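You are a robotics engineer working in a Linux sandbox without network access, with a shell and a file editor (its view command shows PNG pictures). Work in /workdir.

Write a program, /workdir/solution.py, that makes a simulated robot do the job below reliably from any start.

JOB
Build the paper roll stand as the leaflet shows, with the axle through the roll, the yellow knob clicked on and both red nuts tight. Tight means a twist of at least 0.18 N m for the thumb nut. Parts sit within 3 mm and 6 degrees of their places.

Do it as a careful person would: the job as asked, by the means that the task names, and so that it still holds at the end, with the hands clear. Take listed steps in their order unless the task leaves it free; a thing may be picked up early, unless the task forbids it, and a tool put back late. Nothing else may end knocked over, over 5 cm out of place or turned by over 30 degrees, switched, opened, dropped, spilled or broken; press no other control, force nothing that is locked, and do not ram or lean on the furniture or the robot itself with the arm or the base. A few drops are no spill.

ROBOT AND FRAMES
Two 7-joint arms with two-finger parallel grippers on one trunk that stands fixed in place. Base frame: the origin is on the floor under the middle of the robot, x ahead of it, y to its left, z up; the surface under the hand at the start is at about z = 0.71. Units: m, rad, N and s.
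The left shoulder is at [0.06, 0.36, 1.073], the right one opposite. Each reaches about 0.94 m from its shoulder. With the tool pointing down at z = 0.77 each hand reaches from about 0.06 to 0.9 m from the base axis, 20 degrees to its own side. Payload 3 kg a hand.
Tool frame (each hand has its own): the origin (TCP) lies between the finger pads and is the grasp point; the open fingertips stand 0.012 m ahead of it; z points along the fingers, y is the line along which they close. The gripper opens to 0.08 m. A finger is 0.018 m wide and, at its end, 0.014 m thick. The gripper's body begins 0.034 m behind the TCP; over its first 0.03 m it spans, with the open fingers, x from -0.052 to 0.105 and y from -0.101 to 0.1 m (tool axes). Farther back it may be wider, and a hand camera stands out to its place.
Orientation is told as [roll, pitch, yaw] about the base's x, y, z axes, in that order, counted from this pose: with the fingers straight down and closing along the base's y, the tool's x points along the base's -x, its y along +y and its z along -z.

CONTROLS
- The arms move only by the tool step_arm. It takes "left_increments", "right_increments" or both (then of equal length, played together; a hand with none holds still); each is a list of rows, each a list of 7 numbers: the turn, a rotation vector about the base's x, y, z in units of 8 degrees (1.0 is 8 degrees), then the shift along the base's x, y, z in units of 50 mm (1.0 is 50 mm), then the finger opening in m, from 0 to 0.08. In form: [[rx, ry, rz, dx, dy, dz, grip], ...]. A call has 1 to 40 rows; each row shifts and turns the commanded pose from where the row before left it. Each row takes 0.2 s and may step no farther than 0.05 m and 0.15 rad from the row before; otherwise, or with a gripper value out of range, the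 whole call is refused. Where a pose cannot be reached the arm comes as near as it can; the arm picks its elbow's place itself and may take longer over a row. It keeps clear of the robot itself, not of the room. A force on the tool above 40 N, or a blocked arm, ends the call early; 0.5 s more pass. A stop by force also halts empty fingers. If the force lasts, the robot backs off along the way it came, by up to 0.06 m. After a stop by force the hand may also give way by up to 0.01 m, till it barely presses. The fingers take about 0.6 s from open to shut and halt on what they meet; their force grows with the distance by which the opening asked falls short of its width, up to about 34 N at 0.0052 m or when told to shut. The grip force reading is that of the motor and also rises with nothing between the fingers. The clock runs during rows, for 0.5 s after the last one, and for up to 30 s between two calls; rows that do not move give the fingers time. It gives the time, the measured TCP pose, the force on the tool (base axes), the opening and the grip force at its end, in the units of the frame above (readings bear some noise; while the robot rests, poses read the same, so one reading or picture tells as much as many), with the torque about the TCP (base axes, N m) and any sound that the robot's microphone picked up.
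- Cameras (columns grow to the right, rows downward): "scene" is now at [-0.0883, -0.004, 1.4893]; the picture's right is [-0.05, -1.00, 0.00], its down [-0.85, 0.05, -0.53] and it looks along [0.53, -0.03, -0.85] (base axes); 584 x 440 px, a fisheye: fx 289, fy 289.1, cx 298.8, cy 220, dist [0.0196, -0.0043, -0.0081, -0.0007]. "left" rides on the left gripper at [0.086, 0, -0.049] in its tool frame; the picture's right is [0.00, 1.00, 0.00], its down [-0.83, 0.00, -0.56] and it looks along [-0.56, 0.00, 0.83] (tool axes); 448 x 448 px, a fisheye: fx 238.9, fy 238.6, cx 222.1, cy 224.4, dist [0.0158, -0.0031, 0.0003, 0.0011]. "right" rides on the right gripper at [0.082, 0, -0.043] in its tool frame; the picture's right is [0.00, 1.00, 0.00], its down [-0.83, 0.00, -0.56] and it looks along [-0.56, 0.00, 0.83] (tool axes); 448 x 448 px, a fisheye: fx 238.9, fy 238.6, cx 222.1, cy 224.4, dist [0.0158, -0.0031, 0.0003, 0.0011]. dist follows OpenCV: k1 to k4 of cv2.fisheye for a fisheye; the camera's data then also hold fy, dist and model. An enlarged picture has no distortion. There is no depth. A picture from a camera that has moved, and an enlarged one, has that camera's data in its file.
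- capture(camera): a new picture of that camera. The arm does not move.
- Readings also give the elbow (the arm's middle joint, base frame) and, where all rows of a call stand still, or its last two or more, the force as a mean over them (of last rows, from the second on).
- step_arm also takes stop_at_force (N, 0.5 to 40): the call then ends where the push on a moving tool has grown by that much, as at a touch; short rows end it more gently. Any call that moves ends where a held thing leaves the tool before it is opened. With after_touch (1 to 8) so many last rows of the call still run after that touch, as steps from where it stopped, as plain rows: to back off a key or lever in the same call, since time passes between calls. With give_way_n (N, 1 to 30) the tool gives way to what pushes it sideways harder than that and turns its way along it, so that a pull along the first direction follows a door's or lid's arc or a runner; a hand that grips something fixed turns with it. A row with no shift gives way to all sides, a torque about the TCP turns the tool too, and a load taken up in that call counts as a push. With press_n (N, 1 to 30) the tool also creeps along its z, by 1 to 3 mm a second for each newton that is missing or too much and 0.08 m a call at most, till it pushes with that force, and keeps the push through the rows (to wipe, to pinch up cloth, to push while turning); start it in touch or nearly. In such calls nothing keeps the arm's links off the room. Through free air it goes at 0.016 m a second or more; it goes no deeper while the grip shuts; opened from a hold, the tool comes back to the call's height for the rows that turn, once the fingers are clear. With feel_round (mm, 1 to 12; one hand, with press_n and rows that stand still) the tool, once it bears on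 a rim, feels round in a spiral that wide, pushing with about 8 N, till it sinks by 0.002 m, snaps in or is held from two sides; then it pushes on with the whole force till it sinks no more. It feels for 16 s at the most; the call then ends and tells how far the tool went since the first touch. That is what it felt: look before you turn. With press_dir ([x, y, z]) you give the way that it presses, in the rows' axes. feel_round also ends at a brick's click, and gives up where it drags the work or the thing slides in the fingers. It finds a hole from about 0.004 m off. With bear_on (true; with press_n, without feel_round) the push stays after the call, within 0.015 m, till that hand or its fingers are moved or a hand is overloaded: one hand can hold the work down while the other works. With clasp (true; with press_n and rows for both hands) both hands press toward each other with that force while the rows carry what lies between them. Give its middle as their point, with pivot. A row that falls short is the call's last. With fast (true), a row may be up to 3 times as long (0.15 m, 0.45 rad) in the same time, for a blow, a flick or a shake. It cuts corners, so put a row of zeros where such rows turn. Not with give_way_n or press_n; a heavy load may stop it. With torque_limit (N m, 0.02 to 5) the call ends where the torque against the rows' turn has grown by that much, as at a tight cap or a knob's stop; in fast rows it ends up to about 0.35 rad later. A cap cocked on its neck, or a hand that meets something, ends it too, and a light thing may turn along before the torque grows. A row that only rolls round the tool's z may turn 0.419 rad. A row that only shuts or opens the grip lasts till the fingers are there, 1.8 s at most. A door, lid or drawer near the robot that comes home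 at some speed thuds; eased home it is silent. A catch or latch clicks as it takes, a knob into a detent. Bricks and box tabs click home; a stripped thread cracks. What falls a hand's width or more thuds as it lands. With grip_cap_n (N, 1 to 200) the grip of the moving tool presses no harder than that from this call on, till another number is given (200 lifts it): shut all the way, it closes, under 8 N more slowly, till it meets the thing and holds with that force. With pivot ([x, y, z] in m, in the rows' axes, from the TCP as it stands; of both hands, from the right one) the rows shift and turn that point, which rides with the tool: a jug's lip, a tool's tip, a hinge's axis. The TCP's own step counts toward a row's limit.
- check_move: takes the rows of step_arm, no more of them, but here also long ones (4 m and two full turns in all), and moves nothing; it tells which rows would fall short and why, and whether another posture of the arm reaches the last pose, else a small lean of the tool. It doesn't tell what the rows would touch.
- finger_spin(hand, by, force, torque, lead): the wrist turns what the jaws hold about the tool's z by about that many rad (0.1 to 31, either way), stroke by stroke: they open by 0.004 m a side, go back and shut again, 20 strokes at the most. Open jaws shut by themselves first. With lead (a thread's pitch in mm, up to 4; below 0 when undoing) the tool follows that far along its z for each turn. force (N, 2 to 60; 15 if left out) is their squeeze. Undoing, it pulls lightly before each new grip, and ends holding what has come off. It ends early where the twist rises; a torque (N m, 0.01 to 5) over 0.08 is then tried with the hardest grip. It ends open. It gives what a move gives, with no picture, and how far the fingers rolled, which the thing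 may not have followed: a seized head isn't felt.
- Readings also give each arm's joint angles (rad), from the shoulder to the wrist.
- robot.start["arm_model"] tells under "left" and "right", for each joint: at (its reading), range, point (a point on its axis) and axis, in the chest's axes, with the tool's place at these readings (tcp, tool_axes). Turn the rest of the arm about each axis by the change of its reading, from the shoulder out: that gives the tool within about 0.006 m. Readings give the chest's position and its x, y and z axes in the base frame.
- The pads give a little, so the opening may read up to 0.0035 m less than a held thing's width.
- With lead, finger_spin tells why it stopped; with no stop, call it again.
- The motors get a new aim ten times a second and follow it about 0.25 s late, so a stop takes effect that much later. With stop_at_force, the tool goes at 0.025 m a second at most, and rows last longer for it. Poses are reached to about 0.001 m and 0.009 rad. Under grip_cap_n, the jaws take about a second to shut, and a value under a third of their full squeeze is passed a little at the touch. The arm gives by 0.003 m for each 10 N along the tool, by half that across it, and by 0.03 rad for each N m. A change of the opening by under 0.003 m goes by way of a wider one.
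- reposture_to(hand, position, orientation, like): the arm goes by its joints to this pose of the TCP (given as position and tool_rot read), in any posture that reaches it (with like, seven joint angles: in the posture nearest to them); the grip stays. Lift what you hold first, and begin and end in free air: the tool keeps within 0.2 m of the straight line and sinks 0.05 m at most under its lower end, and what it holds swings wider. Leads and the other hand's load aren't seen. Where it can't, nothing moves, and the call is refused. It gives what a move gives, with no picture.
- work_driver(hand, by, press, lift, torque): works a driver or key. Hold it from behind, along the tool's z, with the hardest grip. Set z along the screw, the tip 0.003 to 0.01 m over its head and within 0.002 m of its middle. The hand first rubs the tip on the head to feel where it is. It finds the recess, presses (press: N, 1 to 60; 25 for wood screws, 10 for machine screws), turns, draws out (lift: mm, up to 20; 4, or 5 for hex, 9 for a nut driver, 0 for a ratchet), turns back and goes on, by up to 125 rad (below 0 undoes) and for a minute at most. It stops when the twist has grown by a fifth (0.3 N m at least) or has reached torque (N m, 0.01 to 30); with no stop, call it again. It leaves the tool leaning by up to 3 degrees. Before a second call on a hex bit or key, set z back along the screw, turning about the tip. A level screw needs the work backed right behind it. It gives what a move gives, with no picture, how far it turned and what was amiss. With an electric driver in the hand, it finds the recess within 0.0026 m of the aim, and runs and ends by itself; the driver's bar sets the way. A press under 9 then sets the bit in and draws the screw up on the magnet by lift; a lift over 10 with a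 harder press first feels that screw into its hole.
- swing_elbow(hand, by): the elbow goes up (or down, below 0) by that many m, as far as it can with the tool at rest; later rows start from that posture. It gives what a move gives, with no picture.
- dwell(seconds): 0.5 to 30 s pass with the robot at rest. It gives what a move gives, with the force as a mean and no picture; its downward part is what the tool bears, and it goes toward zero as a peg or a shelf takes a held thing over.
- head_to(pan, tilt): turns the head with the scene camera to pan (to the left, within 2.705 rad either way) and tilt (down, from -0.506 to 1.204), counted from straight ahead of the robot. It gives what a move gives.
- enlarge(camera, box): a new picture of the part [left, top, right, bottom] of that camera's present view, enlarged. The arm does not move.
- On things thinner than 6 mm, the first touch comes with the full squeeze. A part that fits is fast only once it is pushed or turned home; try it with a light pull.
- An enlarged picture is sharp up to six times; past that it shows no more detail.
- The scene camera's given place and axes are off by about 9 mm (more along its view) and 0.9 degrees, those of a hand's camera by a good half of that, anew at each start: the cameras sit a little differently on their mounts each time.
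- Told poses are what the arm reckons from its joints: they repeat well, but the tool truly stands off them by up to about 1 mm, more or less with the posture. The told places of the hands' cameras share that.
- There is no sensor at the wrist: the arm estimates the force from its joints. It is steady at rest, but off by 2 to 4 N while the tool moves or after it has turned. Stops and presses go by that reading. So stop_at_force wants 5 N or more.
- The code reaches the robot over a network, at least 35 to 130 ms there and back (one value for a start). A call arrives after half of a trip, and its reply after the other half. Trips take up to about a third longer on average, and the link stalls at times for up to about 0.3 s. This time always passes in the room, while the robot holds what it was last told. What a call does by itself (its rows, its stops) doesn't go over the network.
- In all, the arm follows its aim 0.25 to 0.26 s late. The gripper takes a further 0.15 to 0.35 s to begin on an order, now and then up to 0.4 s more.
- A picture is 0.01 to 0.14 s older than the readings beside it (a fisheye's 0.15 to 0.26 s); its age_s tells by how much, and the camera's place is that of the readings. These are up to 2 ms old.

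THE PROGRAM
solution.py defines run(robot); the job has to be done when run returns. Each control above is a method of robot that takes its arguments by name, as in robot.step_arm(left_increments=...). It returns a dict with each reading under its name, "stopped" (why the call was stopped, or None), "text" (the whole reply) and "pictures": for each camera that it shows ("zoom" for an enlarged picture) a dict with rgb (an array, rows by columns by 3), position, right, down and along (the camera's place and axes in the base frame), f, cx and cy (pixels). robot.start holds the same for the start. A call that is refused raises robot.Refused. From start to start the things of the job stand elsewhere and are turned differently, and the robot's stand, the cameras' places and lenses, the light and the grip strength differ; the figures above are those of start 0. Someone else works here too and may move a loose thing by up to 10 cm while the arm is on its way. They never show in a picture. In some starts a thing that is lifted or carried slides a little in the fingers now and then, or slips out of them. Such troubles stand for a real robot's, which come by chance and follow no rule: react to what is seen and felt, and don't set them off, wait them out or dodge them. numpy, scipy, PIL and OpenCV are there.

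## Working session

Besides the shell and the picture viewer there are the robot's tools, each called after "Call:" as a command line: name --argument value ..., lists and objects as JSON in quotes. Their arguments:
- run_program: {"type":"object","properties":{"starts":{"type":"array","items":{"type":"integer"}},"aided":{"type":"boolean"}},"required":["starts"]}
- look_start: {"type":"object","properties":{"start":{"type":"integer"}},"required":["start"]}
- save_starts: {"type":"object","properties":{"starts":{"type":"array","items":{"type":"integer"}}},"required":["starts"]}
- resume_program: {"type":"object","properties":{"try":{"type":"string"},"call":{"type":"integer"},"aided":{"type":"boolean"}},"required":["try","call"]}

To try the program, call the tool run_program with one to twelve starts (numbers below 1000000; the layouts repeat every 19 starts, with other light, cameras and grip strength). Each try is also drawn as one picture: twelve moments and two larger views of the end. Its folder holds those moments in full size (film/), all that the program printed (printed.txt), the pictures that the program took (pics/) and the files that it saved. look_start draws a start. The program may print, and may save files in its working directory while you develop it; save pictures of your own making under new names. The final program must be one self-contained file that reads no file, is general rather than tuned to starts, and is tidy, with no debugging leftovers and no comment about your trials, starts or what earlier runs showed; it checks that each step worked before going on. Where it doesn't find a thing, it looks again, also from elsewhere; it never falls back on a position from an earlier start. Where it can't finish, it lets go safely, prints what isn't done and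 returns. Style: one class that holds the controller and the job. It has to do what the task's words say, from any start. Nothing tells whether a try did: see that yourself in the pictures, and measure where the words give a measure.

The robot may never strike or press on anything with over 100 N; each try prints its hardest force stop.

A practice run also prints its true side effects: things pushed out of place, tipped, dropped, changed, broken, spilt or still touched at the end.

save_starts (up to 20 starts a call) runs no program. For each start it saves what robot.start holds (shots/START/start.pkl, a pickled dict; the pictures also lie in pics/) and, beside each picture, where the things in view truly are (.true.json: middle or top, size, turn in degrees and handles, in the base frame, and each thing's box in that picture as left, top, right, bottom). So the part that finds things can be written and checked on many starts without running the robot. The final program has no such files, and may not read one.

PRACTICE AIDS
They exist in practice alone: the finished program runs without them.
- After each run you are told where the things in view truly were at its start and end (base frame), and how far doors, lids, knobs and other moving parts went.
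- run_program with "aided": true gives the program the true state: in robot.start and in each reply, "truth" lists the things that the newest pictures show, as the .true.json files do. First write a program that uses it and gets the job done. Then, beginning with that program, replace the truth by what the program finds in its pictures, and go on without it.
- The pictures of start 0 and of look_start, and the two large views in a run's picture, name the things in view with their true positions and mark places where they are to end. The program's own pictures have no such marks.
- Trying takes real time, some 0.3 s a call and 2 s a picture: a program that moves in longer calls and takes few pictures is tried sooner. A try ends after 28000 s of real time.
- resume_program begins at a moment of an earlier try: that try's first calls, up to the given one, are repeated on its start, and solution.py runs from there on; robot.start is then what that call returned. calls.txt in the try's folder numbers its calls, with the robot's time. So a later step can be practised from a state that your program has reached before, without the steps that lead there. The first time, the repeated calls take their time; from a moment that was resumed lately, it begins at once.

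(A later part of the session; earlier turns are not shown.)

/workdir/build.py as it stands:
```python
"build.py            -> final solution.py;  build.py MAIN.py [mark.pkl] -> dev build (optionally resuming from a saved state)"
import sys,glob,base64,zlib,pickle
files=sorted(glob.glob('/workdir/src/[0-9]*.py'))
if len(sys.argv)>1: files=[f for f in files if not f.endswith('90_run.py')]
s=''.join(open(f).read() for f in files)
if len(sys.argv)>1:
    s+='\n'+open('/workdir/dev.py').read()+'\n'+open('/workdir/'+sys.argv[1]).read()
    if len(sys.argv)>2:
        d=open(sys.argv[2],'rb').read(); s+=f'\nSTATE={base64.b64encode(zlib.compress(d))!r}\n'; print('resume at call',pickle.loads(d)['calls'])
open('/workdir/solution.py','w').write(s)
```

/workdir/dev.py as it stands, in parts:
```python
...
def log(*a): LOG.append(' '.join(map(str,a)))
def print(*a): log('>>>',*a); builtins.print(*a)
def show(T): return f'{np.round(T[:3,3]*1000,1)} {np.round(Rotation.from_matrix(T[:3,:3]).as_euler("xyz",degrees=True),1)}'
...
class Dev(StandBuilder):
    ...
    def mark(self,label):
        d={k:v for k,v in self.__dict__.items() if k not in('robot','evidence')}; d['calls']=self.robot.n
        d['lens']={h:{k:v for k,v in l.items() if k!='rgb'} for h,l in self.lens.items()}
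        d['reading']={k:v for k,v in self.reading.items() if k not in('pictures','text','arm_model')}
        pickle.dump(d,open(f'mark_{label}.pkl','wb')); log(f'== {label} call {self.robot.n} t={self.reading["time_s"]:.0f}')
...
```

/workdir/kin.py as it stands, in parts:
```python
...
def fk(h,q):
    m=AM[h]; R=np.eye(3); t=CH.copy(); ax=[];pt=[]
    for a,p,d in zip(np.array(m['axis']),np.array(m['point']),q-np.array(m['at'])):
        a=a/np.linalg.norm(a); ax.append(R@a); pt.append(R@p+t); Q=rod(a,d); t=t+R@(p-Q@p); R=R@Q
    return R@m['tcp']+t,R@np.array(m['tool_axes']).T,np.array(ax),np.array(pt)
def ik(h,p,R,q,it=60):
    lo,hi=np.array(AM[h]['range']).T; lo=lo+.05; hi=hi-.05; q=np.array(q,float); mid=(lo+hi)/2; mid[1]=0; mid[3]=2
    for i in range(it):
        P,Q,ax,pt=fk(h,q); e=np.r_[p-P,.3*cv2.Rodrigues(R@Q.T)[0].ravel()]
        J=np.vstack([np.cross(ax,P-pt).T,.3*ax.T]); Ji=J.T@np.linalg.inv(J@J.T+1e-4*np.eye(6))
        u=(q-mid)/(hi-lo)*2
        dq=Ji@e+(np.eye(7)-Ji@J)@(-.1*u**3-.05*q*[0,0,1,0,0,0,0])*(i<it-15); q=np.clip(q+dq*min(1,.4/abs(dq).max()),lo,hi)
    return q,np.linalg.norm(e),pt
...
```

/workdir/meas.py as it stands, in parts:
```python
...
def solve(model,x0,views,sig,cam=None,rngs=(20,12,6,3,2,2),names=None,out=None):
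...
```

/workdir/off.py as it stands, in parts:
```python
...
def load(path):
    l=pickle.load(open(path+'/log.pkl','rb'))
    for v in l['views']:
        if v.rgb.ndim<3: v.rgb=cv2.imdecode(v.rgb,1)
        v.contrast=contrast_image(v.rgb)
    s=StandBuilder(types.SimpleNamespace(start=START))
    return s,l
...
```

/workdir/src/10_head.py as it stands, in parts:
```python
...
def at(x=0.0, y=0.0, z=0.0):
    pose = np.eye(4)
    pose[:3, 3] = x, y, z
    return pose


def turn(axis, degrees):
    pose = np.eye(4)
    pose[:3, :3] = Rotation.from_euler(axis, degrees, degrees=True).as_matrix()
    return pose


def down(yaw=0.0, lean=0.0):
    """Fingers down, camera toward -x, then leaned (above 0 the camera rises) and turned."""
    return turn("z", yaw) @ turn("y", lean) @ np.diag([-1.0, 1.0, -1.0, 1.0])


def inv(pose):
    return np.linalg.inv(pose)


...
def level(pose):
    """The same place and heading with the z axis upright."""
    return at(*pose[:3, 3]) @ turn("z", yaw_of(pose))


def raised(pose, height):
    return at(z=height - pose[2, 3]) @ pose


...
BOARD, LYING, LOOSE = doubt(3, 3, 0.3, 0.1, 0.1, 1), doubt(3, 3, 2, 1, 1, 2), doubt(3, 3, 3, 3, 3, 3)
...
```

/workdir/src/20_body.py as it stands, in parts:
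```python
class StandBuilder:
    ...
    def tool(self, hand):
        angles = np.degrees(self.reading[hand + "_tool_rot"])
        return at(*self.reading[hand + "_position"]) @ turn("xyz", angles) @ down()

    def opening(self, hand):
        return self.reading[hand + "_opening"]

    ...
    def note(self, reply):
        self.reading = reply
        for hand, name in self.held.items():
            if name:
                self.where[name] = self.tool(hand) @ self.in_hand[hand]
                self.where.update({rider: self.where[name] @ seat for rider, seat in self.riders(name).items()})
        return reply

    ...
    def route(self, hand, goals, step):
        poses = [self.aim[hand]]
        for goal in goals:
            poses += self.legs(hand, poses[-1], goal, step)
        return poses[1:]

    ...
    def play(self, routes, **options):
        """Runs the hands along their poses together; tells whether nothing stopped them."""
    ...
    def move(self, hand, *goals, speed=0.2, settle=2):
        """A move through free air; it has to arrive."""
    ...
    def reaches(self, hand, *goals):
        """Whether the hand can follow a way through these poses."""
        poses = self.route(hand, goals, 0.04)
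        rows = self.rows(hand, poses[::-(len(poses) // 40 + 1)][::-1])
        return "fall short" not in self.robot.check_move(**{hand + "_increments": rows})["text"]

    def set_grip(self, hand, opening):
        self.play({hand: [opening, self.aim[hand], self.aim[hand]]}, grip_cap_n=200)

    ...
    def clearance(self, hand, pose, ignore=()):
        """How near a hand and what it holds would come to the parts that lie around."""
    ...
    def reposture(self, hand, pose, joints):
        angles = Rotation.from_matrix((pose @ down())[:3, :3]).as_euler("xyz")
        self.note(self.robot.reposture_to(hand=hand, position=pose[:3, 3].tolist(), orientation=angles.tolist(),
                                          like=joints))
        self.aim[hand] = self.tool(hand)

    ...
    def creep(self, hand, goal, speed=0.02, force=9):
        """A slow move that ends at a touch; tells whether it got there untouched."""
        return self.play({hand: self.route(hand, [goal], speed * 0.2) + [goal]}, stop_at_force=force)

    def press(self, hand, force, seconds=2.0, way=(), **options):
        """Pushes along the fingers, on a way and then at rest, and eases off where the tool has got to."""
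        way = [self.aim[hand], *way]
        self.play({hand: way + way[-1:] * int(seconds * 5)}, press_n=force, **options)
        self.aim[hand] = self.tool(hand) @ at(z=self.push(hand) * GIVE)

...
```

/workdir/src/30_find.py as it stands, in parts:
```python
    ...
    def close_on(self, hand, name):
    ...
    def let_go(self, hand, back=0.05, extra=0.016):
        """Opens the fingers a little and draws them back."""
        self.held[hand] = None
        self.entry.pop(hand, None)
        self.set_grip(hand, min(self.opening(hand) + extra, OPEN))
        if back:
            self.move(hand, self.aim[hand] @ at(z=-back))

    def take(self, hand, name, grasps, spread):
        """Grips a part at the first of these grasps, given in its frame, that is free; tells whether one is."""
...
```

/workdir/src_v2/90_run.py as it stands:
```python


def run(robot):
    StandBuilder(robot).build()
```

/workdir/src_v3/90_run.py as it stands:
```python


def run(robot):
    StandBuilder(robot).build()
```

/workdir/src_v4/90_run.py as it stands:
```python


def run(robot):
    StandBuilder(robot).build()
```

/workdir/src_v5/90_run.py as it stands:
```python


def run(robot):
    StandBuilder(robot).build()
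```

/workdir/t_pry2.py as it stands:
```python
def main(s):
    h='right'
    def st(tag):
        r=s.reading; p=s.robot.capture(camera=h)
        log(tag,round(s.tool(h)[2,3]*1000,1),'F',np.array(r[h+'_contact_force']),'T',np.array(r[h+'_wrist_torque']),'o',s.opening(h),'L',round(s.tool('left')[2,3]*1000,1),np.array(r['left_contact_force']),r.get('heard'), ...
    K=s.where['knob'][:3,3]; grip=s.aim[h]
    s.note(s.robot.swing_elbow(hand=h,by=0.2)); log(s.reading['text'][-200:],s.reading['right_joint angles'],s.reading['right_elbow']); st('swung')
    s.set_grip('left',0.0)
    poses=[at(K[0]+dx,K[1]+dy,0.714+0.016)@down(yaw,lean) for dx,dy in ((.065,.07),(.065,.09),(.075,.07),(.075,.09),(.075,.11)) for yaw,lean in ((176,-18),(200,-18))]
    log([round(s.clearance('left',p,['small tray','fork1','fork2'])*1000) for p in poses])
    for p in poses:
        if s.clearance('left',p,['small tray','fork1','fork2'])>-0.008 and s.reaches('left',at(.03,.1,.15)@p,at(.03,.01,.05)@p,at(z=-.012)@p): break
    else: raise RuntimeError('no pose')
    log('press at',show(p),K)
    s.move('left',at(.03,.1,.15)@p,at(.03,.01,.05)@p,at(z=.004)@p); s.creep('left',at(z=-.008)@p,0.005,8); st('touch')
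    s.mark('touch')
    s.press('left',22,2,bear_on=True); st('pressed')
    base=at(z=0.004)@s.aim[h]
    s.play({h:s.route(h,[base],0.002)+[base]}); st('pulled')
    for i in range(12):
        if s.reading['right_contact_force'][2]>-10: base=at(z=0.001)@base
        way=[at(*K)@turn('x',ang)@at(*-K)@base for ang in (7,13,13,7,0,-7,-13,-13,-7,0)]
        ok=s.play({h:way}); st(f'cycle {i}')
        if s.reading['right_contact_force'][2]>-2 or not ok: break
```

```bash
cd /workdir; cut -c1-320 runs/043_start18/log.txt | tail -50
```

```text
 #62 t=110 swing_elbow {'hand': 'right', 'by': 0.2} r [ 320.5 -380.1  737.4] F[-0.6  0.3 -1.3] T[-0.11  0.    0.15] o27.2 right hand out of reach, approached as far as the arm can: row 1
right hand out of reach, approached as far as the arm can: row 1
chest position: [0.0002, -0.0001, 1.0731]
chest axes: [[1.0, 0.0, 0.0], [0.0, 1.0, 0.0], [0.0, 0.0, 1.0]]
head pan, tilt: [0.11, 1.005] [-2.41, -0.443, 2.719, 2.786, 1.857, 0.185, -1.452] [0.234, -0.249, 1.326]
swung 737.4 F [-0.6  0.3 -1.3] T [-0.11  0.    0.15] o 0.0272 L 1061.2 [ 1.2 -0.7 -0.6] None (-380, 726, 0, 176.0) (-345, 716, 0, -94.0)
[-6, -10, -8, -11, 4, 0, 1, -1, 0, 2]
 #65 check: left hand  (row 29: the arm would meet the other arm; short by 0.019 m and 0.087 rad; no clear posture reaches the last pose from here; it does with the tool tur
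 #66 check: left hand  (row 29: the arm would meet the other arm; short by 0.011 m and 0.052 rad; no clear posture reaches the last pose from here; it does with the tool tur
 #67 check: left hand  (row 27: the arm would meet the other arm; short by 0.006 m and 0.017 rad; no clear posture reaches the last pose from here; it does with the tool tur
 #68 check: left hand  (row 30: the arm would meet the other arm; short by 0.021 m and 0.105 rad; no clear posture reaches the last pose from here; it does with the tool tur
 #69 check: left hand  (row 28: the arm would meet the other arm; short by 0.007 m and 0.0 rad; no clear posture reaches the last pose from here; it does with the tool turne
 #70 check: left hand  (row 30: the arm would meet the other arm; short by 0.008 m and 0.035 rad; no clear posture reaches the last pose from here; it does with the tool tur
 #71 check: left hand  (row 29: the arm would meet the other arm; short by 0.011 m and 0.0 rad; no clear posture reaches the last pose from here; it does with the tool turne
>>> Traceback (most recent call last):
  File "solution.py", line 1791, in run
    try: main(s)
         ~~~~^^^
  File "solution.py", line 1807, in main
    else: raise RuntimeError('no pose')
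          ^^^^^^^^^^^^^^^^^^^^^^^^^^^^^
RuntimeError: no pose
```

```bash
cd /workdir && cat kin.py; cat k1.py | head -30; python3 -c "
import pickle
d=pickle.load(open('shots/18/start.pkl','rb'))
for h in ('left','right'):
  for j in d['arm_model'][h]['joints'] if 'joints' in d['arm_model'][h] else [d['arm_model'][h]]: print(h,j)
" | cut -c1-200
```

```text
import numpy as np,pickle,json
exec(open('lib0.py').read())
st=pickle.load(open('shots/0/start.pkl','rb')); AM=st['arm_model']; CH=np.array([0,0,1.073])
def rod(a,t):
    K=np.array([[0,-a[2],a[1]],[a[2],0,-a[0]],[-a[1],a[0],0]]); return np.eye(3)+np.sin(t)*K+(1-np.cos(t))*K@K
def fk(h,q):
    m=AM[h]; R=np.eye(3); t=CH.copy(); ax=[];pt=[]
    for a,p,d in zip(np.array(m['axis']),np.array(m['point']),q-np.array(m['at'])):
        a=a/np.linalg.norm(a); ax.append(R@a); pt.append(R@p+t); Q=rod(a,d); t=t+R@(p-Q@p); R=R@Q
    return R@m['tcp']+t,R@np.array(m['tool_axes']).T,np.array(ax),np.array(pt)
def ik(h,p,R,q,it=60):
    lo,hi=np.array(AM[h]['range']).T; lo=lo+.05; hi=hi-.05; q=np.array(q,float); mid=(lo+hi)/2; mid[1]=0; mid[3]=2
    for i in range(it):
        P,Q,ax,pt=fk(h,q); e=np.r_[p-P,.3*cv2.Rodrigues(R@Q.T)[0].ravel()]
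        J=np.vstack([np.cross(ax,P-pt).T,.3*ax.T]); Ji=J.T@np.linalg.inv(J@J.T+1e-4*np.eye(6))
        u=(q-mid)/(hi-lo)*2
        dq=Ji@e+(np.eye(7)-Ji@J)@(-.1*u**3-.05*q*[0,0,1,0,0,0,0])*(i<it-15); q=np.clip(q+dq*min(1,.4/abs(dq).max()),lo,hi)
    return q,np.linalg.norm(e),pt
def best(h,p,R):
    out=[]
    for q7 in (-2.5,-.8,1):
        for q5 in (-1,0,1):
            q,e,pt=ik(h,np.array(p),R,[0,0,0,2,q5,1,q7])
            if e<1e-3:
                lo,hi=np.array(AM[h]['range']).T; out.append((np.min(np.minimum(q-lo,hi-q)),q,pt))
    return max(out,key=lambda o:o[0]) if out else None
def lean(az,phi):
    "tool points down and toward azimuth az, leaning phi, camera on that side (top)"
    return Rz((az+180)*D)@Ry(phi*D)@R0
np.set_printoptions(precision=2,suppress=True,linewidth=150)
exec(open('kin.py').read())
def show(n,h,p,R):
    b=best(h,p,R); print(n,np.array(p),'--' if b is None else f'{b[0]:.2f} {b[1]} elbow {b[2][3]} wr {b[2][5]}')
print(lean(0,75)[:,2],lean(0,75)[:,0])
for p in ([.44,-.3,.728],[.75,-.38,.728],[.5,-.16,.728]):
    for az in (-10,15): show(f'pick {az}','right',p,lean(az,-15))
for c in (.42,.58,.7):
  for az in range(-90,181,45):
    d=np.array([np.cos(az*D),np.sin(az*D),0])
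    r=[best('right',np.array([c,.02,.8])+s*.115*d,lean(az,75)) for s in (1,-1)]
    print(c,az,['--' if b is None else f'{b[0]:.2f} {b[1]}' for b in r])
left {'at': [0.17925, -0.04573, 0.08255, 2.22896, 0.00506, 0.95853, 0.26128], 'range': [[-2.86234, 2.86234], [-1.72788, 1.72788], [-2.86234, 2.86234], [0.10472, 3.03687], [-2.86234, 2.86234], [-0.5759
right {'at': [0.16092, -0.1782, 0.11589, 2.58431, 0.03054, 0.73374, 0.2522], 'range': [[-2.86234, 2.86234], [-1.72788, 1.72788], [-2.86234, 2.86234], [0.10472, 3.03687], [-2.86234, 2.86234], [-0.57596
```

```bash
cd /workdir && cat > k2.py <<'EOF'
exec(open('kin.py').read())
from scipy.spatial.transform import Rotation as Ro
def dn(yaw,lean,roll=0): return (Ro.from_euler('x',roll,degrees=True)*Ro.from_euler('z',yaw,degrees=True)*Ro.from_euler('y',lean,degrees=True)).as_matrix()@np.diag([-1,1,-1.])
def ik0(h,p,R,q,it=50):
    lo,hi=np.array(AM[h]['range']).T; lo=lo+.05; hi=hi-.05; q=np.array(q,float)
    for i in range(it):
        P,Q,ax,pt=fk(h,q); e=np.r_[p-P,.3*cv2.Rodrigues(R@Q.T)[0].ravel()]
        J=np.vstack([np.cross(ax,P-pt).T,.3*ax.T]); dq=J.T@np.linalg.solve(J@J.T+1e-4*np.eye(6),e); q=np.clip(q+dq*min(1,.4/(abs(dq).max()+1e-9)),lo,hi)
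    return q,np.linalg.norm(e)
def line(h,q):
    P,Q,ax,pt=fk(h,q); k=[pt[1],pt[3],pt[5],pt[6],P-.13*Q[:,2]]
    return np.vstack([np.linspace(a,b,8) for a,b in zip(k,k[1:])])
def gap(a,b): return np.linalg.norm(a[:,None]-b,axis=2).min()
ql,e,_=ik('left',np.array([.345,-.299,.73]),dn(-94,-20),[-.8,.5,0,1.2,0,1,0]); print('ref',ql,e,gap(line('left',ql),line('right',np.array([0.527,0.407,-0.361,2.796,1.691,0.312,-3.255]))))
ql,e,_=ik('left',np.array([.395,-.29,.73]),dn(176,-18),[-.8,.5,0,1.2,0,1,0]); print('ref2',ql,e,gap(line('left',ql),line('right',np.array([-2.41,-0.443,2.719,2.786,1.857,0.185,-1.452]))))
rng=np.random.default_rng(0); lo,hi=np.array(AM['right']['range']).T
for yaw,lean in((-4,0),(-4,10),(176,0)):
  out=[]
  for i in range(60):
    q,e=ik0('right',np.array([.32,-.38,.737]),dn(yaw,lean),rng.uniform(lo,hi))
    if e<1e-3: out.append((gap(line('left',ql),line('right',q)),q,fk('right',q)[3][3]))
  for g,q,el in sorted(out,key=lambda o:-o[0])[:5]: print(yaw,lean,round(g,3),q,el)
EOF
python3 k2.py
```

```text
ref [ 1.21  0.96 -0.03  1.62  0.62  0.3  -1.01] 2.9893669801409083e-16 0.1143719096098103
ref2 [ 1.54  1.52 -1.12  0.95  1.43  1.5   2.03] 0.49915944197906026 0.08979938461207203
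-4 0 0.138 [-1.31  0.58  0.77  2.82 -1.84  0.4   1.3 ] [ 0.17 -0.56  1.31]
-4 0 0.138 [ 0.51  0.57 -0.78  2.88 -1.18 -0.42  1.03] [ 0.28 -0.3   1.31]
-4 0 0.138 [-1.93  1.21  1.07  2.88 -1.97  1.1   1.03] [ 0.02 -0.68  1.15]
-4 0 0.138 [-1.84  1.07  1.06  2.87 -1.93  0.96  1.08] [ 0.05 -0.67  1.19]
-4 0 0.138 [ 0.92 -1.67 -2.15  2.93 -2.16  1.55  0.81] [-0.07 -0.65  1.  ]
-4 10 0.126 [ 0.17  0.33 -0.06  2.91  0.65  0.08 -0.47] [ 0.24 -0.33  1.34]
-4 10 0.126 [ 1.07 -1.68 -2.04  2.83 -1.92  1.65  0.87] [-0.02 -0.67  1.  ]
-4 10 0.126 [-0.11  0.32 -0.    2.95 -0.14  0.05  0.09] [ 0.24 -0.38  1.35]
-4 10 0.126 [-0.07  0.32 -0.    2.95  0.02  0.05 -0.02] [ 0.24 -0.37  1.35]
-4 10 0.126 [-1.76  1.08  1.1   2.81 -1.67  1.05  0.98] [ 0.08 -0.66  1.19]
176 0 0.138 [-0.24  0.44 -0.11  2.68 -2.17 -0.05 -1.24] [ 0.26 -0.42  1.32]
176 0 0.138 [-1.94  1.21  1.07  2.88 -1.97  1.1  -2.12] [ 0.02 -0.68  1.15]
176 0 0.138 [ 0.28  0.45 -0.53  2.96 -0.81 -0.3  -2.49] [ 0.26 -0.35  1.33]
176 0 0.138 [ 1.18 -1.26 -2.07  2.89 -1.99  1.15 -2.14] [ 0.01 -0.68  1.13]
176 0 0.138 [-2.04  1.38  1.06  2.9  -2.03  1.27 -2.19] [-0.02 -0.68  1.09]
```

```bash
cd /workdir && python3 - <<'EOF'
s=open('t_pry2.py').read()
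s=s.replace("s.note(s.robot.swing_elbow(hand=h,by=0.2)); log(s.reading['text'][-200:],s.reading['right_joint angles'],s.reading['right_elbow']); st('swung')",
"s.let_go(h,0.06,0.011); s.reposture(h,at(z=0.08)@grip,[-1.8,1.05,1.05,2.85,-1.9,.95,1.08]); s.move(h,at(z=.01)@grip,speed=.1); s.creep(h,at(z=-.0015)@grip); s.close_on(h,'knob'); log(s.reading['right_joint angles'],s.reading['right_elbow']); st('swung')")
s=s.replace("((.065,.07),(.065,.09),(.075,.07),(.075,.09),(.075,.11))","((.075,.06),(.075,.075),(.075,.09),(.075,.11))")
open('t_pry2.py','w').write(s)
EOF
python3 build.py t_pry2.py runs/042_start18/mark_taken.pkl
```

```text
resume at call 61
```

Call:
resume_program --try "042_start18" --call 61 --aided true

```text
start 18: the program ran to its end; ended at 112 s after 4 calls; force stops 0; side effects: none; picture: runs/044_start18/film.png
truly, at the start (base frame, m): roll stand board middle [0.405, -0.039, 0.731], turned 87.0 degrees; forked side piece middle [0.471, -0.302, 0.72], turned 9.0 degrees; forked side piece middle [0.468, -0.392, 0.72], turned 10.0 degrees; wooden axle middle [0.39, 0.349, 0.729], turned 171.0 degrees; drawing paper roll middle [0.457, 0.339, 0.742], turned 171.0 degrees; pen ledge middle [0.547, 0.325, 0.729], turned -99.0 degrees; paper clamp bar middle [0.341, 0.357, 0.726], turned -99.0 degrees; thumb nut middle [0.263, 0.028, 0.718], turned 34.0 degrees; thumb nut middle [0.281, -0.305, 0.718], turned 98.0 degrees; axle knob middle [0.32, -0.38, 0.725], turned 176.0 degrees; small black parts tray middle [0.431, -0.344, 0.715], turned -94.0 degrees; pine green marker cap middle [0.737, -0.341, 0.826], turned -74.0 degrees; salmon marker cap middle [0.749, -0.33, 0.829], turned -101.0 degrees; emerald green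 marker cap middle [0.683, -0.197, 0.716], turned -77.0 degrees; lilac marker cap middle [0.735, -0.381, 0.82], turned 26.0 degrees; yellow marker cap middle [0.762, -0.322, 0.825], turned -96.0 degrees
truly, at the end (base frame, m): roll stand board middle [0.405, -0.039, 0.731], turned 87.0 degrees; forked side piece middle [0.471, -0.302, 0.72], turned 10.0 degrees; forked side piece middle [0.468, -0.392, 0.72], turned 10.0 degrees; wooden axle middle [0.39, 0.349, 0.729], turned 171.0 degrees; drawing paper roll middle [0.457, 0.339, 0.742], turned 171.0 degrees; pen ledge middle [0.547, 0.325, 0.729], turned -99.0 degrees; paper clamp bar middle [0.341, 0.357, 0.726], turned -99.0 degrees; thumb nut middle [0.263, 0.028, 0.718], turned 34.0 degrees; thumb nut middle [0.281, -0.305, 0.718], turned 98.0 degrees; axle knob middle [0.32, -0.38, 0.725], turned 176.0 degrees; small black parts tray middle [0.431, -0.344, 0.715], turned -94.0 degrees; emerald green marker middle [0.695, -0.251, 0.716], turned -79.0 degrees; rose pink marker middle [0.708, -0.243, 0.716], turned -77.0 degrees; pine green marker middle [0.744, -0.359, 0.775], turned -74.0 degrees; salmon marker middle [0.745, -0.344, 0.777], turned -101.0 degrees; large black parts tray middle [0.463, 0.338, 0.719], turned -99.0 degrees
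Traceback (most recent call last):
  File "solution.py", line 1712, in g
    r=f(**a); s.felt.append({x:y for x,y in r.items() if x.endswith(('opening','torque'))})
Refused: it found no way there; nothing moved
```

```bash
cd /workdir; cut -c1-320 runs/044_start18/log.txt | tail -50
```

```text
>>> Traceback (most recent call last):
  File "solution.py", line 1712, in g
    r=f(**a); s.felt.append({x:y for x,y in r.items() if x.endswith(('opening','torque'))})
           ~~~~~~~~~~~~^^
Refused: it found no way there; nothing moved
```

```bash
cd /workdir && cat > t_pry3.py <<'EOF'
def main(s):
    h='right'
    def st(tag):
        r=s.reading; p=s.robot.capture(camera=h)
        log(tag,round(s.tool(h)[2,3]*1000,1),'F',np.array(r[h+'_contact_force']),'T',np.array(r[h+'_wrist_torque']),'o',s.opening(h),r.get('heard'),*[(round(t['centre'][1]*1000),round(t['centre'][2]*1000),t['tilt'],t['yaw']) for t in p.get('truth',[]) if 'knob' in t['name'] or 'small' in t['name']])
    K=s.where['knob'][:3,3]; base=at(z=0.002)@s.aim[h]
    for ang in (0,6,12,16,20,24,28,24,18,12,6,0,-6,-12,-16,-20,-24,-18,-12,-6,0,6,12,18,24,18,12,6,0):
        g=at(*K)@turn('x',ang)@at(*-K)@base
        ok=s.play({h:[g]*3}); st(f'tilt {ang}')
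        if not ok: break
EOF
python3 build.py t_pry3.py runs/042_start18/mark_taken.pkl
```

```text
resume at call 61
```

Call:
resume_program --try "042_start18" --call 61 --aided true

```text
start 18: the program ran to its end; ended at 121 s after 19 calls; force stops 0; side effects: roll knob is still touched; picture: runs/045_start18/film.png
truly, at the start (base frame, m): roll stand board middle [0.405, -0.039, 0.731], turned 87.0 degrees; forked side piece middle [0.471, -0.302, 0.72], turned 9.0 degrees; forked side piece middle [0.468, -0.392, 0.72], turned 10.0 degrees; wooden axle middle [0.39, 0.349, 0.729], turned 171.0 degrees; drawing paper roll middle [0.457, 0.339, 0.742], turned 171.0 degrees; pen ledge middle [0.547, 0.325, 0.729], turned -99.0 degrees; paper clamp bar middle [0.341, 0.357, 0.726], turned -99.0 degrees; thumb nut middle [0.263, 0.028, 0.718], turned 34.0 degrees; thumb nut middle [0.281, -0.305, 0.718], turned 98.0 degrees; axle knob middle [0.32, -0.38, 0.725], turned 176.0 degrees; small black parts tray middle [0.431, -0.344, 0.715], turned -94.0 degrees; pine green marker cap middle [0.737, -0.341, 0.826], turned -74.0 degrees; salmon marker cap middle [0.749, -0.33, 0.829], turned -101.0 degrees; emerald green marker cap middle [0.683, -0.197, 0.716], turned -77.0 degrees; lilac marker cap middle [0.735, -0.381, 0.82], turned 26.0 degrees; yellow marker cap middle [0.762, -0.322, 0.825], turned -96.0 degrees
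truly, at the end (base frame, m): roll stand board middle [0.405, -0.039, 0.731], turned 87.0 degrees; forked side piece middle [0.474, -0.301, 0.72], turned 19.0 degrees; forked side piece middle [0.469, -0.391, 0.72], turned 19.0 degrees; wooden axle middle [0.39, 0.349, 0.729], turned 171.0 degrees; drawing paper roll middle [0.457, 0.339, 0.742], turned 171.0 degrees; pen ledge middle [0.547, 0.325, 0.729], turned -99.0 degrees; paper clamp bar middle [0.341, 0.357, 0.726], turned -99.0 degrees; thumb nut middle [0.263, 0.028, 0.718], turned 34.0 degrees; thumb nut middle [0.281, -0.305, 0.718], turned 98.0 degrees; axle knob middle [0.321, -0.375, 0.725], turned 174.0 degrees; small black parts tray middle [0.433, -0.342, 0.715], turned -96.0 degrees; emerald green marker middle [0.695, -0.251, 0.716], turned -79.0 degrees; emerald green marker cap middle [0.683, -0.197, 0.716], turned -77.0 degrees; rose pink marker middle [0.708, -0.243, 0.716], turned -77.0 degrees; peach marker middle [0.725, -0.261, 0.716], turned -79.0 degrees; rose pink marker cap middle [0.697, -0.189, 0.716], turned -79.0 degrees
Traceback (most recent call last):
  File "solution.py", line 1791, in run
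    try: main(s)
         ~~~~^^^
  File "solution.py", line 1803, in main
    ok=s.play({h:[g]*3}); st(f'tilt {ang}')
  File "solution.py", line 456, in play
    raise RuntimeError("a part slipped out of the fingers")
RuntimeError: a part slipped out of the fingers
```

```bash
cd /workdir; cut -c1-220 runs/045_start18/log.txt | tail -50
```

```text
tilt 0 739.3 F [-0.5 -0.6 -2.2] T [0.05 0.07 0.  ] o 0.0272 None (-380, 727, 0, 176.0) (-344, 716, 0, -94.0)
tilt 6 739.6 F [ 1.1  1.4 -0.7] T [-0.19  0.01  0.18] o 0.0274 None (-381, 728, 3, 176.0) (-345, 720, 3, -94.0)
tilt 12 740.6 F [-1.1  2.3  3.6] T [-0.37 -0.07  0.04] o 0.0277 None (-383, 730, 5, 176.0) (-347, 723, 4, -94.0)
tilt 16 741.0 F [-1.2  2.8  7.3] T [-0.74 -0.3   0.3 ] o 0.0279 None (-384, 730, 6, 176.0) (-347, 724, 5, -94.0)
tilt 20 741.5 F [-1.7  5.7 12.2] T [-0.89 -0.09  0.38] o 0.0281 None (-384, 730, 7, 176.0) (-348, 724, 4, -94.0)
tilt 24 742.3 F [-0.1 -1.3 15.2] T [ 0.25 -0.17  0.3 ] o 0.0213 None (-383, 725, 3, 175.0) (-347, 715, 0, -95.0)
tilt 28 742.2 F [-1.  -6.3 15.9] T [ 0.07 -0.27  0.2 ] o 0.0169 None (-383, 725, 2, 175.0) (-347, 715, 0, -95.0)
tilt 24 743.1 F [-0.9 -7.1 17.3] T [ 0.09 -0.3   0.2 ] o 0.0162 None (-382, 725, 2, 175.0) (-347, 715, 0, -95.0)
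tilt 18 744.3 F [-3.2 -7.6 19.7] T [ 0.17 -0.48  0.24] o 0.0154 None (-381, 725, 2, 175.0) (-346, 715, 0, -95.0)
 #80 t=121 step_arm {} r [ 320.7 -388.8  747.4] F[0.1 0.  1.6] T[ 0.25 -0.18  0.18] o0.0 stopped in row 3 (right hand): the held thing left the tool; the commanded pose is now the measured one
>>> Traceback (most recent call last):
  File "solution.py", line 1791, in run
    try: main(s)
         ~~~~^^^
  File "solution.py", line 1803, in main
    ok=s.play({h:[g]*3}); st(f'tilt {ang}')
  File "solution.py", line 456, in play
    raise RuntimeError("a part slipped out of the fingers")
RuntimeError: a part slipped out of the fingers
```

```bash
cd /workdir && cat > t_pry.py <<'EOF'
def main(s):
    h='right'
    def st(tag):
        r=s.reading; p=s.robot.capture(camera=h)
        log(tag,round(s.tool(h)[2,3]*1000,1),'F',np.array(r[h+'_contact_force']),'T',np.array(r[h+'_wrist_torque']),'o',s.opening(h),'L',round(s.tool('left')[2,3]*1000,1),np.array(r['left_contact_force']),r.get('heard'),*[(round(t['centre'][1]*1000),round(t['centre'][2]*1000),t['tilt'],t['yaw']) for t in p.get('truth',[]) if 'knob' in t['name'] or 'small' in t['name']])
    tray=s.where['small tray']; k=s.where['knob']=raised(level(s.where['knob']),0.7145)
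    grasps=[inv(k)@at(*k[:3,3])@at(z=0.0195)@down(y,l) for l in (15,) for y in (-4,10)]
    s.where['small tray']=at(z=-0.006)@tray
    assert s.take(h,'knob',grasps,LYING); s.where['small tray']=tray; st('taken'); log(show(s.tool(h)),s.reading['right_joint angles'],s.reading['right_elbow'])
    s.mark('taken')
    K=s.where['knob'][:3,3]
    s.set_grip('left',0.0)
    poses=[at(x,y,0.726+0.016)@down(yaw,lean) for x,y in ((.46,-.285),(.48,-.285),(.5,-.283)) for yaw,lean in ((-94,-22),(-115,-22),(-75,-22))]
    log([round(s.clearance('left',p,['small tray','fork1','fork2'])*1000) for p in poses])
    for p in poses:
        if s.clearance('left',p,['small tray','fork1','fork2'])>0 and s.reaches('left',at(.03,.1,.15)@p,at(.0,.01,.05)@p,at(0,-.02,-.012)@p): break
    else: raise RuntimeError('no pose')
    log('press at',show(p),K)
    s.move('left',at(.03,.1,.15)@p,at(.0,.01,.05)@p,at(z=.004)@p); s.creep('left',at(z=-.008)@p,0.005,8); st('touch')
    s.mark('touch')
    s.press('left',25,2,bear_on=True); st('pressed')
    base=at(z=0.003)@s.aim[h]
    s.play({h:s.route(h,[base],0.002)+[base]}); st('pulled')
    for i in range(12):
        if s.reading['right_contact_force'][2]>-8: base=at(z=0.001)@base
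        way=[at(*K)@turn('x',ang)@at(*-K)@base for ang in (7,13,13,7,0,-7,-13,-13,-7,0)]
        ok=s.play({h:way}); st(f'cycle {i}')
        if not ok: break
EOF
python3 build.py t_pry.py runs/033_start18/mark_1.pkl
```

```text
resume at call 49
```

Call:
resume_program --try "033_start18" --call 49 --aided true

```text
start 18: the program ran to its end; ended at 129 s after 24 calls; force stops 0; side effects: roll cheek0 is still touched; roll knob is still touched; picture: runs/046_start18/film.png
truly, at the start (base frame, m): roll stand board middle [0.405, -0.039, 0.731], turned 87.0 degrees; forked side piece middle [0.471, -0.302, 0.72], turned 9.0 degrees; forked side piece middle [0.468, -0.392, 0.72], turned 10.0 degrees; wooden axle middle [0.39, 0.349, 0.729], turned 171.0 degrees; drawing paper roll middle [0.457, 0.339, 0.742], turned 171.0 degrees; pen ledge middle [0.547, 0.325, 0.729], turned -99.0 degrees; paper clamp bar middle [0.341, 0.357, 0.726], turned -99.0 degrees; thumb nut middle [0.263, 0.028, 0.718], turned 34.0 degrees; thumb nut middle [0.281, -0.305, 0.718], turned 98.0 degrees; axle knob middle [0.32, -0.38, 0.725], turned 176.0 degrees; small black parts tray middle [0.431, -0.344, 0.715], turned -94.0 degrees; pine green marker cap middle [0.737, -0.341, 0.826], turned -74.0 degrees; salmon marker cap middle [0.749, -0.33, 0.829], turned -101.0 degrees; emerald green marker cap middle [0.683, -0.197, 0.716], turned -77.0 degrees; lilac marker cap middle [0.735, -0.381, 0.82], turned 26.0 degrees; yellow marker cap middle [0.762, -0.322, 0.825], turned -96.0 degrees
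truly, at the end (base frame, m): roll stand board middle [0.405, -0.039, 0.731], turned 87.0 degrees; forked side piece middle [0.472, -0.308, 0.72], turned -97.0 degrees; forked side piece middle [0.468, -0.396, 0.72], turned -96.0 degrees; wooden axle middle [0.39, 0.349, 0.729], turned 171.0 degrees; drawing paper roll middle [0.457, 0.339, 0.742], turned 171.0 degrees; pen ledge middle [0.547, 0.325, 0.729], turned -99.0 degrees; paper clamp bar middle [0.341, 0.357, 0.726], turned -99.0 degrees; thumb nut middle [0.263, 0.028, 0.718], turned 34.0 degrees; thumb nut middle [0.281, -0.305, 0.718], turned 98.0 degrees; axle knob middle [0.32, -0.382, 0.725], turned 175.0 degrees; small black parts tray middle [0.431, -0.348, 0.715], turned -95.0 degrees; emerald green marker middle [0.695, -0.251, 0.716], turned -79.0 degrees; emerald green marker cap middle [0.683, -0.197, 0.716], turned -77.0 degrees; rose pink marker middle [0.708, -0.243, 0.716], turned -77.0 degrees; rose pink marker cap middle [0.697, -0.189, 0.716], turned -79.0 degrees; peach marker cap middle [0.714, -0.208, 0.716], turned -77.0 degrees
Traceback (most recent call last):
  File "solution.py", line 1791, in run
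    try: main(s)
         ~~~~^^^
  File "solution.py", line 1821, in main
    ok=s.play({h:way}); st(f'cycle {i}')
  File "solution.py", line 456, in play
    raise RuntimeError("a part slipped out of the fingers")
RuntimeError: a part slipped out of the fingers
```

```bash
cd /workdir; cut -c1-250 runs/046_start18/log.txt | tail -50
```

```text
 meas 1-1 #54 knob 0.81 [0.3 0.5 1.6] [0.1 0.3 0. ]
 meas 2-2 #56 knob 0.84 [-0.2 -0.1  0.2] [-0. -0.  0.]
 #58 t=103 step_arm {'stop_at_force': 9} r [ 320.  -380.3  735.3] F[1.4 1.5 0.8] T[-0.12  0.15  0.1 ] o38.6 
taken 735.3 F [1.4 1.6 0.7] T [-0.14  0.13  0.12] o 0.0273 L 1061.0 [ 0.5  1.1 -1.6] None (-380, 725, 0, 176.0) (-344, 715, 0, -94.0)
[ 319.9 -380.2  735.3] [180.  -15.4 176.2] [0.073, 0.321, -0.084, 2.896, 0.211, 0.199, -0.157] [0.238, -0.354, 1.3471]
== taken call 60 t=105
[-11, 19, -20, 4, 28, -5, 21, 28, 3]
press at [ 460. -285.  742.] [180.  22.  65.] [ 0.32 -0.38  0.72]
 #65 t=118 step_arm {'stop_at_force': 8} l [ 459.7 -285.4  740. ] F[-0.7 -1.3  0.6] T[ 0.07 -0.08  0.19] o0.0 stopped in row 13 (left hand): the force on the tool changed by as much as was asked; the commanded pose now lies on the row's line, as far 
touch 735.3 F [ 0.8  1.5 -0.5] T [-0.33  0.16  0.09] o 0.0273 L 740.0 [-0.7 -1.3  0.6] None (-380, 726, 0, 176.0) (-344, 715, 0, -94.0)
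== touch call 66 t=118
 #67 t=122 step_arm {'press_n': 25, 'bear_on': True} l [ 461.1 -288.5  740. ] F[-4.9 12.5 22.2] T[0.26 0.05 0.04] o0.0 
pressed 735.3 F [ 1.9 -2.4 -0.2] T [-0.24  0.06  0.08] o 0.0273 L 740.0 [-4.9 12.5 22.2] None (-381, 726, 0, 176.0) (-345, 715, 0, -94.0)
pulled 735.9 F [ 4.1 -3.6 -7.4] T [-0.17  0.18 -0.1 ] o 0.0273 L 740.1 [-5.  11.8 23.3] None (-381, 726, 0, 175.0) (-346, 716, 0, -95.0)
cycle 0 741.1 F [-0.8 -0.4  6.5] T [-0.12 -0.15 -0.01] o 0.0269 L 739.8 [-3.2  8.5 24.7] None (-380, 725, 0, 175.0) (-346, 715, 0, -95.0)
 #73 t=128 step_arm {} r [ 322.5 -376.3  749.9] F[ 1.8 -0.2  6.4] T[ 0.   -0.02 -0.09] o0.0 stopped in row 10 (right hand): the held thing left the tool; the commanded pose is now the measured one
>>> Traceback (most recent call last):
  File "solution.py", line 1791, in run
    try: main(s)
         ~~~~^^^
  File "solution.py", line 1821, in main
    ok=s.play({h:way}); st(f'cycle {i}')
  File "solution.py", line 456, in play
    raise RuntimeError("a part slipped out of the fingers")
RuntimeError: a part slipped out of the fingers
```

```bash
cd /workdir && cat > t_pry2.py <<'EOF'
def main(s):
    h='right'
    def st(tag):
        r=s.reading; p=s.robot.capture(camera=h)
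        log(tag,round(s.tool(h)[2,3]*1000,1),'F',np.array(r[h+'_contact_force']),'T',np.array(r[h+'_wrist_torque']),'o',s.opening(h),'L',np.array(r['left_contact_force']),*[(round(t['centre'][1]*1000),round(t['centre'][2]*1000),t['tilt'],t['yaw']) for t in p.get('truth',[]) if 'knob' in t['name'] or 'small' in t['name']])
    K=s.where['knob'][:3,3]+[0,0,.004]; grip=s.aim[h]; s.held[h]=None
    s.press('left',28,2,bear_on=True,press_dir=[0,-.1,-1]); st('pressed')
    for i in range(12):
        s.play({h:[0.036,grip,grip,at(z=-0.001)@grip,at(z=-0.001)@grip,0.0,grip,grip]})
        base=at(z=0.0035)@grip
        sign=(1,-1)[i%2]
        s.play({h:[base,base]+[at(*K)@turn('x',ang*sign)@at(*-K)@base for ang in (5,10,14,14,14)]}); st(f'rock {sign}')
        s.play({h:[0.036]+[at(*K)@turn('x',ang*sign)@at(*-K)@base for ang in (7,0)]}); st(f'  open')
EOF
python3 build.py t_pry2.py runs/046_start18/mark_touch.pkl
```

```text
resume at call 66
```

Call:
resume_program --try "046_start18" --call 66 --aided true

```text
start 18: the program ran to its end; ended at 206 s after 62 calls; force stops 0; side effects: roll cheek0 is still touched; picture: runs/047_start18/film.png
truly, at the start (base frame, m): roll stand board middle [0.405, -0.039, 0.731], turned 87.0 degrees; forked side piece middle [0.471, -0.302, 0.72], turned 9.0 degrees; forked side piece middle [0.468, -0.392, 0.72], turned 10.0 degrees; wooden axle middle [0.39, 0.349, 0.729], turned 171.0 degrees; drawing paper roll middle [0.457, 0.339, 0.742], turned 171.0 degrees; pen ledge middle [0.547, 0.325, 0.729], turned -99.0 degrees; paper clamp bar middle [0.341, 0.357, 0.726], turned -99.0 degrees; thumb nut middle [0.263, 0.028, 0.718], turned 34.0 degrees; thumb nut middle [0.281, -0.305, 0.718],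 turned 98.0 degrees; axle knob middle [0.32, -0.38, 0.725], turned 176.0 degrees; small black parts tray middle [0.431, -0.344, 0.715], turned -94.0 degrees; pine green marker cap middle [0.737, -0.341, 0.826], turned -74.0 degrees; salmon marker cap middle [0.749, -0.33, 0.829], turned -101.0 degrees; emerald green marker cap middle [0.683, -0.197, 0.716], turned -77.0 degrees; lilac marker cap middle [0.735, -0.381, 0.82], turned 26.0 degrees; yellow marker cap middle [0.762, -0.322, 0.825], turned -96.0 degrees
truly, at the end (base frame, m): roll stand board middle [0.405, -0.039, 0.731], turned 87.0 degrees; forked side piece middle [0.474, -0.309, 0.72], turned -112.0 degrees; forked side piece middle [0.466, -0.397, 0.72], turned -112.0 degrees; wooden axle middle [0.39, 0.349, 0.729], turned 171.0 degrees; drawing paper roll middle [0.457, 0.339, 0.742], turned 171.0 degrees; pen ledge middle [0.547, 0.325, 0.729], turned -99.0 degrees; paper clamp bar middle [0.341, 0.357, 0.726], turned -99.0 degrees; thumb nut middle [0.263, 0.028, 0.718], turned 34.0 degrees; thumb nut middle [0.281, -0.305, 0.718], turned 98.0 degrees; axle knob middle [0.318, -0.379, 0.727], turned 173.0 degrees; small black parts tray middle [0.431, -0.348, 0.715], turned -97.0 degrees; emerald green marker middle [0.695, -0.251, 0.716], turned -79.0 degrees; emerald green marker cap middle [0.683, -0.197, 0.716], turned -77.0 degrees; rose pink marker middle [0.708, -0.243, 0.716], turned -77.0 degrees; rose pink marker cap middle [0.697, -0.189, 0.716], turned -79.0 degrees; peach marker cap middle [0.714, -0.208, 0.716], turned -77.0 degrees
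```

```bash
cd /workdir; cut -c1-200 runs/047_start18/log.txt | tail -50
```

```text
 #67 t=122 step_arm {'press_n': 28, 'bear_on': True, 'press_dir': [0, -0.1, -1]} l [ 460.9 -287.1  739.8] F[-7.4  9.4 27.1] T[0.28 0.09 0.1 ] o0.0 
pressed 735.2 F [ 2.6 -1.6 -0.2] T [-0.24  0.03  0.09] o 0.0273 L [-7.4  9.4 27.1] (-381, 726, 0, 176.0) (-345, 715, 0, -94.0)
rock 1 738.2 F [ 3.3  4.9 -0.2] T [-0.58 -0.03  0.  ] o 0.0281 L [-5.7  5.6 26.9] (-381, 726, 0, 175.0) (-346, 715, 0, -95.0)
  open 738.8 F [0.5 1.  0.4] T [-0.28  0.04 -0.15] o 0.0361 L [-4.7  2.9 26.2] (-381, 726, 0, 175.0) (-347, 715, 0, -95.0)
rock -1 738.8 F [-0.4 -4.8  0.6] T [0.24 0.09 0.1 ] o 0.0281 L [-4.5  5.3 28.6] (-380, 726, 0, 175.0) (-346, 715, 0, -95.0)
  open 739.3 F [1.8 2.  0.8] T [-0.22  0.07  0.16] o 0.0363 L [-3.4  5.  28.2] (-380, 726, 0, 175.0) (-347, 715, 0, -95.0)
rock 1 738.0 F [ 2.5  2.5 -1.2] T [-0.37  0.08 -0.01] o 0.0283 L [-4.6  3.2 27.6] (-381, 726, 0, 175.0) (-347, 715, 0, -95.0)
  open 738.5 F [1.4 2.  0.4] T [-0.38  0.13  0.01] o 0.0363 L [-4.   1.1 26.8] (-381, 726, 0, 175.0) (-348, 715, 0, -95.0)
rock -1 738.2 F [ 1.1 -3.7 -0.1] T [ 0.37  0.12 -0.11] o 0.0283 L [-4.9  2.7 28.6] (-380, 726, 0, 174.0) (-347, 715, 0, -96.0)
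  open 738.8 F [ 1.9  2.3 -0.6] T [-0.23  0.19  0.23] o 0.0361 L [-2.7  4.4 29. ] (-380, 726, 1, 174.0) (-347, 715, 0, -96.0)
rock 1 737.9 F [ 2.6  6.4 -0.4] T [-0.6   0.06  0.19] o 0.0284 L [-3.2 -0.3 27.6] (-381, 726, 0, 174.0) (-348, 715, 0, -96.0)
  open 738.7 F [ 2.6  0.2 -1.1] T [0.01 0.23 0.04] o 0.0363 L [-1.9  1.  28.2] (-381, 726, 0, 174.0) (-348, 715, 0, -96.0)
rock -1 738.2 F [ 2.8 -3.8 -0.5] T [ 0.34  0.11 -0.1 ] o 0.0283 L [-1.9  2.8 28.7] (-379, 726, 0, 174.0) (-347, 715, 0, -96.0)
  open 738.9 F [0.5 0.3 0.5] T [ 0.01 -0.01  0.02] o 0.0363 L [-0.2  1.8 26.6] (-379, 726, 0, 174.0) (-347, 715, 0, -96.0)
rock 1 737.8 F [4.3 7.8 0.6] T [-0.27 -0.04  0.21] o 0.0284 L [-1.8 -0.7 27.9] (-381, 726, 0, 174.0) (-348, 715, 0, -96.0)
  open 738.7 F [ 1.5  1.  -1.1] T [0.14 0.26 0.06] o 0.0363 L [-1.6 -0.5 28. ] (-381, 726, 1, 174.0) (-348, 715, 0, -96.0)
rock -1 738.0 F [ 2.9 -2.3  1.2] T [ 0.11  0.03 -0.19] o 0.0284 L [-3.  -1.5 27.2] (-379, 726, 0, 174.0) (-348, 715, 0, -96.0)
  open 738.6 F [1.9 1.5 0.2] T [-0.09  0.24  0.05] o 0.0364 L [-2.2  0.8 27. ] (-379, 726, 0, 173.0) (-348, 715, 0, -97.0)
rock 1 737.6 F [4.5 7.1 0.8] T [-0.25  0.23  0.11] o 0.0284 L [-4.1 -1.6 29. ] (-381, 726, 1, 174.0) (-349, 715, 0, -96.0)
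  open 738.7 F [3.1 1.6 0.1] T [-0.3   0.2   0.13] o 0.0363 L [-2.5 -2.2 28.4] (-381, 727, 1, 174.0) (-349, 715, 0, -96.0)
rock -1 738.1 F [ 1.8 -4.9  1.8] T [ 0.31  0.16 -0.2 ] o 0.0286 L [-1.1 -0.7 27.5] (-379, 727, 0, 173.0) (-348, 715, 0, -97.0)
  open 738.1 F [ 2.  -0.3 -0.6] T [0.02 0.3  0.17] o 0.0363 L [-2.1 -0.2 27.7] (-379, 727, 0, 173.0) (-348, 715, 0, -97.0)
rock 1 737.4 F [ 3.9  7.  -1.3] T [-0.35  0.24  0.19] o 0.0286 L [-1.7 -3.1 26.3] (-380, 727, 1, 174.0) (-349, 715, 0, -96.0)
  open 738.3 F [ 1.3  1.6 -1.1] T [-0.19  0.1  -0.08] o 0.0363 L [-3.   0.  29.5] (-380, 727, 1, 174.0) (-349, 715, 0, -96.0)
rock -1 737.9 F [ 3.3 -2.7  0.5] T [ 0.48  0.16 -0.27] o 0.0286 L [-3.7  1.2 29.3] (-379, 727, 0, 173.0) (-348, 715, 0, -97.0)
  open 737.9 F [1.3 1.4 0.2] T [-0.1   0.13  0.13] o 0.0364 L [-3.   0.  26.7] (-379, 727, 0, 173.0) (-348, 715, 0, -97.0)
```

```bash
cd /workdir && cat > t_pry2.py <<'EOF'
def main(s):
    h='right'
    def st(tag):
        r=s.reading; p=s.robot.capture(camera=h)
        log(tag,round(s.tool(h)[2,3]*1000,1),'F',np.array(r[h+'_contact_force']),'T',np.array(r[h+'_wrist_torque']),'o',s.opening(h),'L',np.array(r['left_contact_force']),*[(round(t['centre'][1]*1000),round(t['centre'][2]*1000),t['tilt'],t['yaw']) for t in p.get('truth',[]) if 'knob' in t['name'] or 'small' in t['name']])
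    K=s.where['knob'][:3,3]+[0,0,.004]; grip=s.aim[h]; s.held[h]=None
    s.press('left',28,2,bear_on=True,press_dir=[0,-.1,-1]); st('pressed')
    for i in range(14):
        sign=(1,-1)[i%2]
        def P(z,ang): return at(z=z)@at(*K)@turn('x',ang*sign)@at(*-K)@grip
        s.play({h:[P(-.001,0),P(-.001,0),0.0,grip,P(.004,0),P(.006,4),P(.008,8),P(.009,11),P(.010,13),P(.010,13)]}); st(f'rock {sign}')
        s.play({h:[0.036,P(.01,6),P(.006,0),grip]})
EOF
python3 build.py t_pry2.py runs/046_start18/mark_touch.pkl
```

```text
resume at call 66
```

Call:
resume_program --try "046_start18" --call 66 --aided true

```text
start 18: the program ran to its end; ended at 132 s after 9 calls; force stops 1, the hardest at 40 N; side effects: roll cheek0 is still touched; picture: runs/048_start18/film.png
truly, at the start (base frame, m): roll stand board middle [0.405, -0.039, 0.731], turned 87.0 degrees; forked side piece middle [0.471, -0.302, 0.72], turned 9.0 degrees; forked side piece middle [0.468, -0.392, 0.72], turned 10.0 degrees; wooden axle middle [0.39, 0.349, 0.729], turned 171.0 degrees; drawing paper roll middle [0.457, 0.339, 0.742], turned 171.0 degrees; pen ledge middle [0.547, 0.325, 0.729], turned -99.0 degrees; paper clamp bar middle [0.341, 0.357, 0.726], turned -99.0 degrees; thumb nut middle [0.263, 0.028, 0.718], turned 34.0 degrees; thumb nut middle [0.281, -0.305, 0.718], turned 98.0 degrees; axle knob middle [0.32, -0.38, 0.725], turned 176.0 degrees; small black parts tray middle [0.431, -0.344, 0.715], turned -94.0 degrees; pine green marker cap middle [0.737, -0.341, 0.826], turned -74.0 degrees; salmon marker cap middle [0.749, -0.33, 0.829], turned -101.0 degrees; emerald green marker cap middle [0.683, -0.197, 0.716], turned -77.0 degrees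; lilac marker cap middle [0.735, -0.381, 0.82], turned 26.0 degrees; yellow marker cap middle [0.762, -0.322, 0.825], turned -96.0 degrees
truly, at the end (base frame, m): roll stand board middle [0.405, -0.039, 0.731], turned 87.0 degrees; forked side piece middle [0.478, -0.308, 0.72], turned -115.0 degrees; forked side piece middle [0.469, -0.395, 0.72], turned -83.0 degrees; wooden axle middle [0.39, 0.349, 0.729], turned 171.0 degrees; drawing paper roll middle [0.457, 0.339, 0.742], turned 171.0 degrees; pen ledge middle [0.547, 0.325, 0.729], turned -99.0 degrees; paper clamp bar middle [0.341, 0.357, 0.726], turned -99.0 degrees; thumb nut middle [0.263, 0.028, 0.718], turned 34.0 degrees; thumb nut middle [0.281, -0.305, 0.718], turned 98.0 degrees; axle knob middle [0.321, -0.381, 0.726], turned 175.0 degrees; small black parts tray middle [0.432, -0.347, 0.715], turned -95.0 degrees; pen cup middle [0.768, -0.361, 0.759], turned 90.0 degrees; striped drawing middle [0.798, -0.024, 0.711], its own corners [[0.91, -0.167, 0.71], [0.895, 0.129, 0.719], [0.687, 0.117, 0.726], [0.712, -0.169, 0.73]], 100% lying open
Traceback (most recent call last):
  File "solution.py", line 1712, in g
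    r=f(**a); s.felt.append({x:y for x,y in r.items() if x.endswith(('opening','torque'))})
Refused: row 1 steps farther than a row can; nothing moved
```

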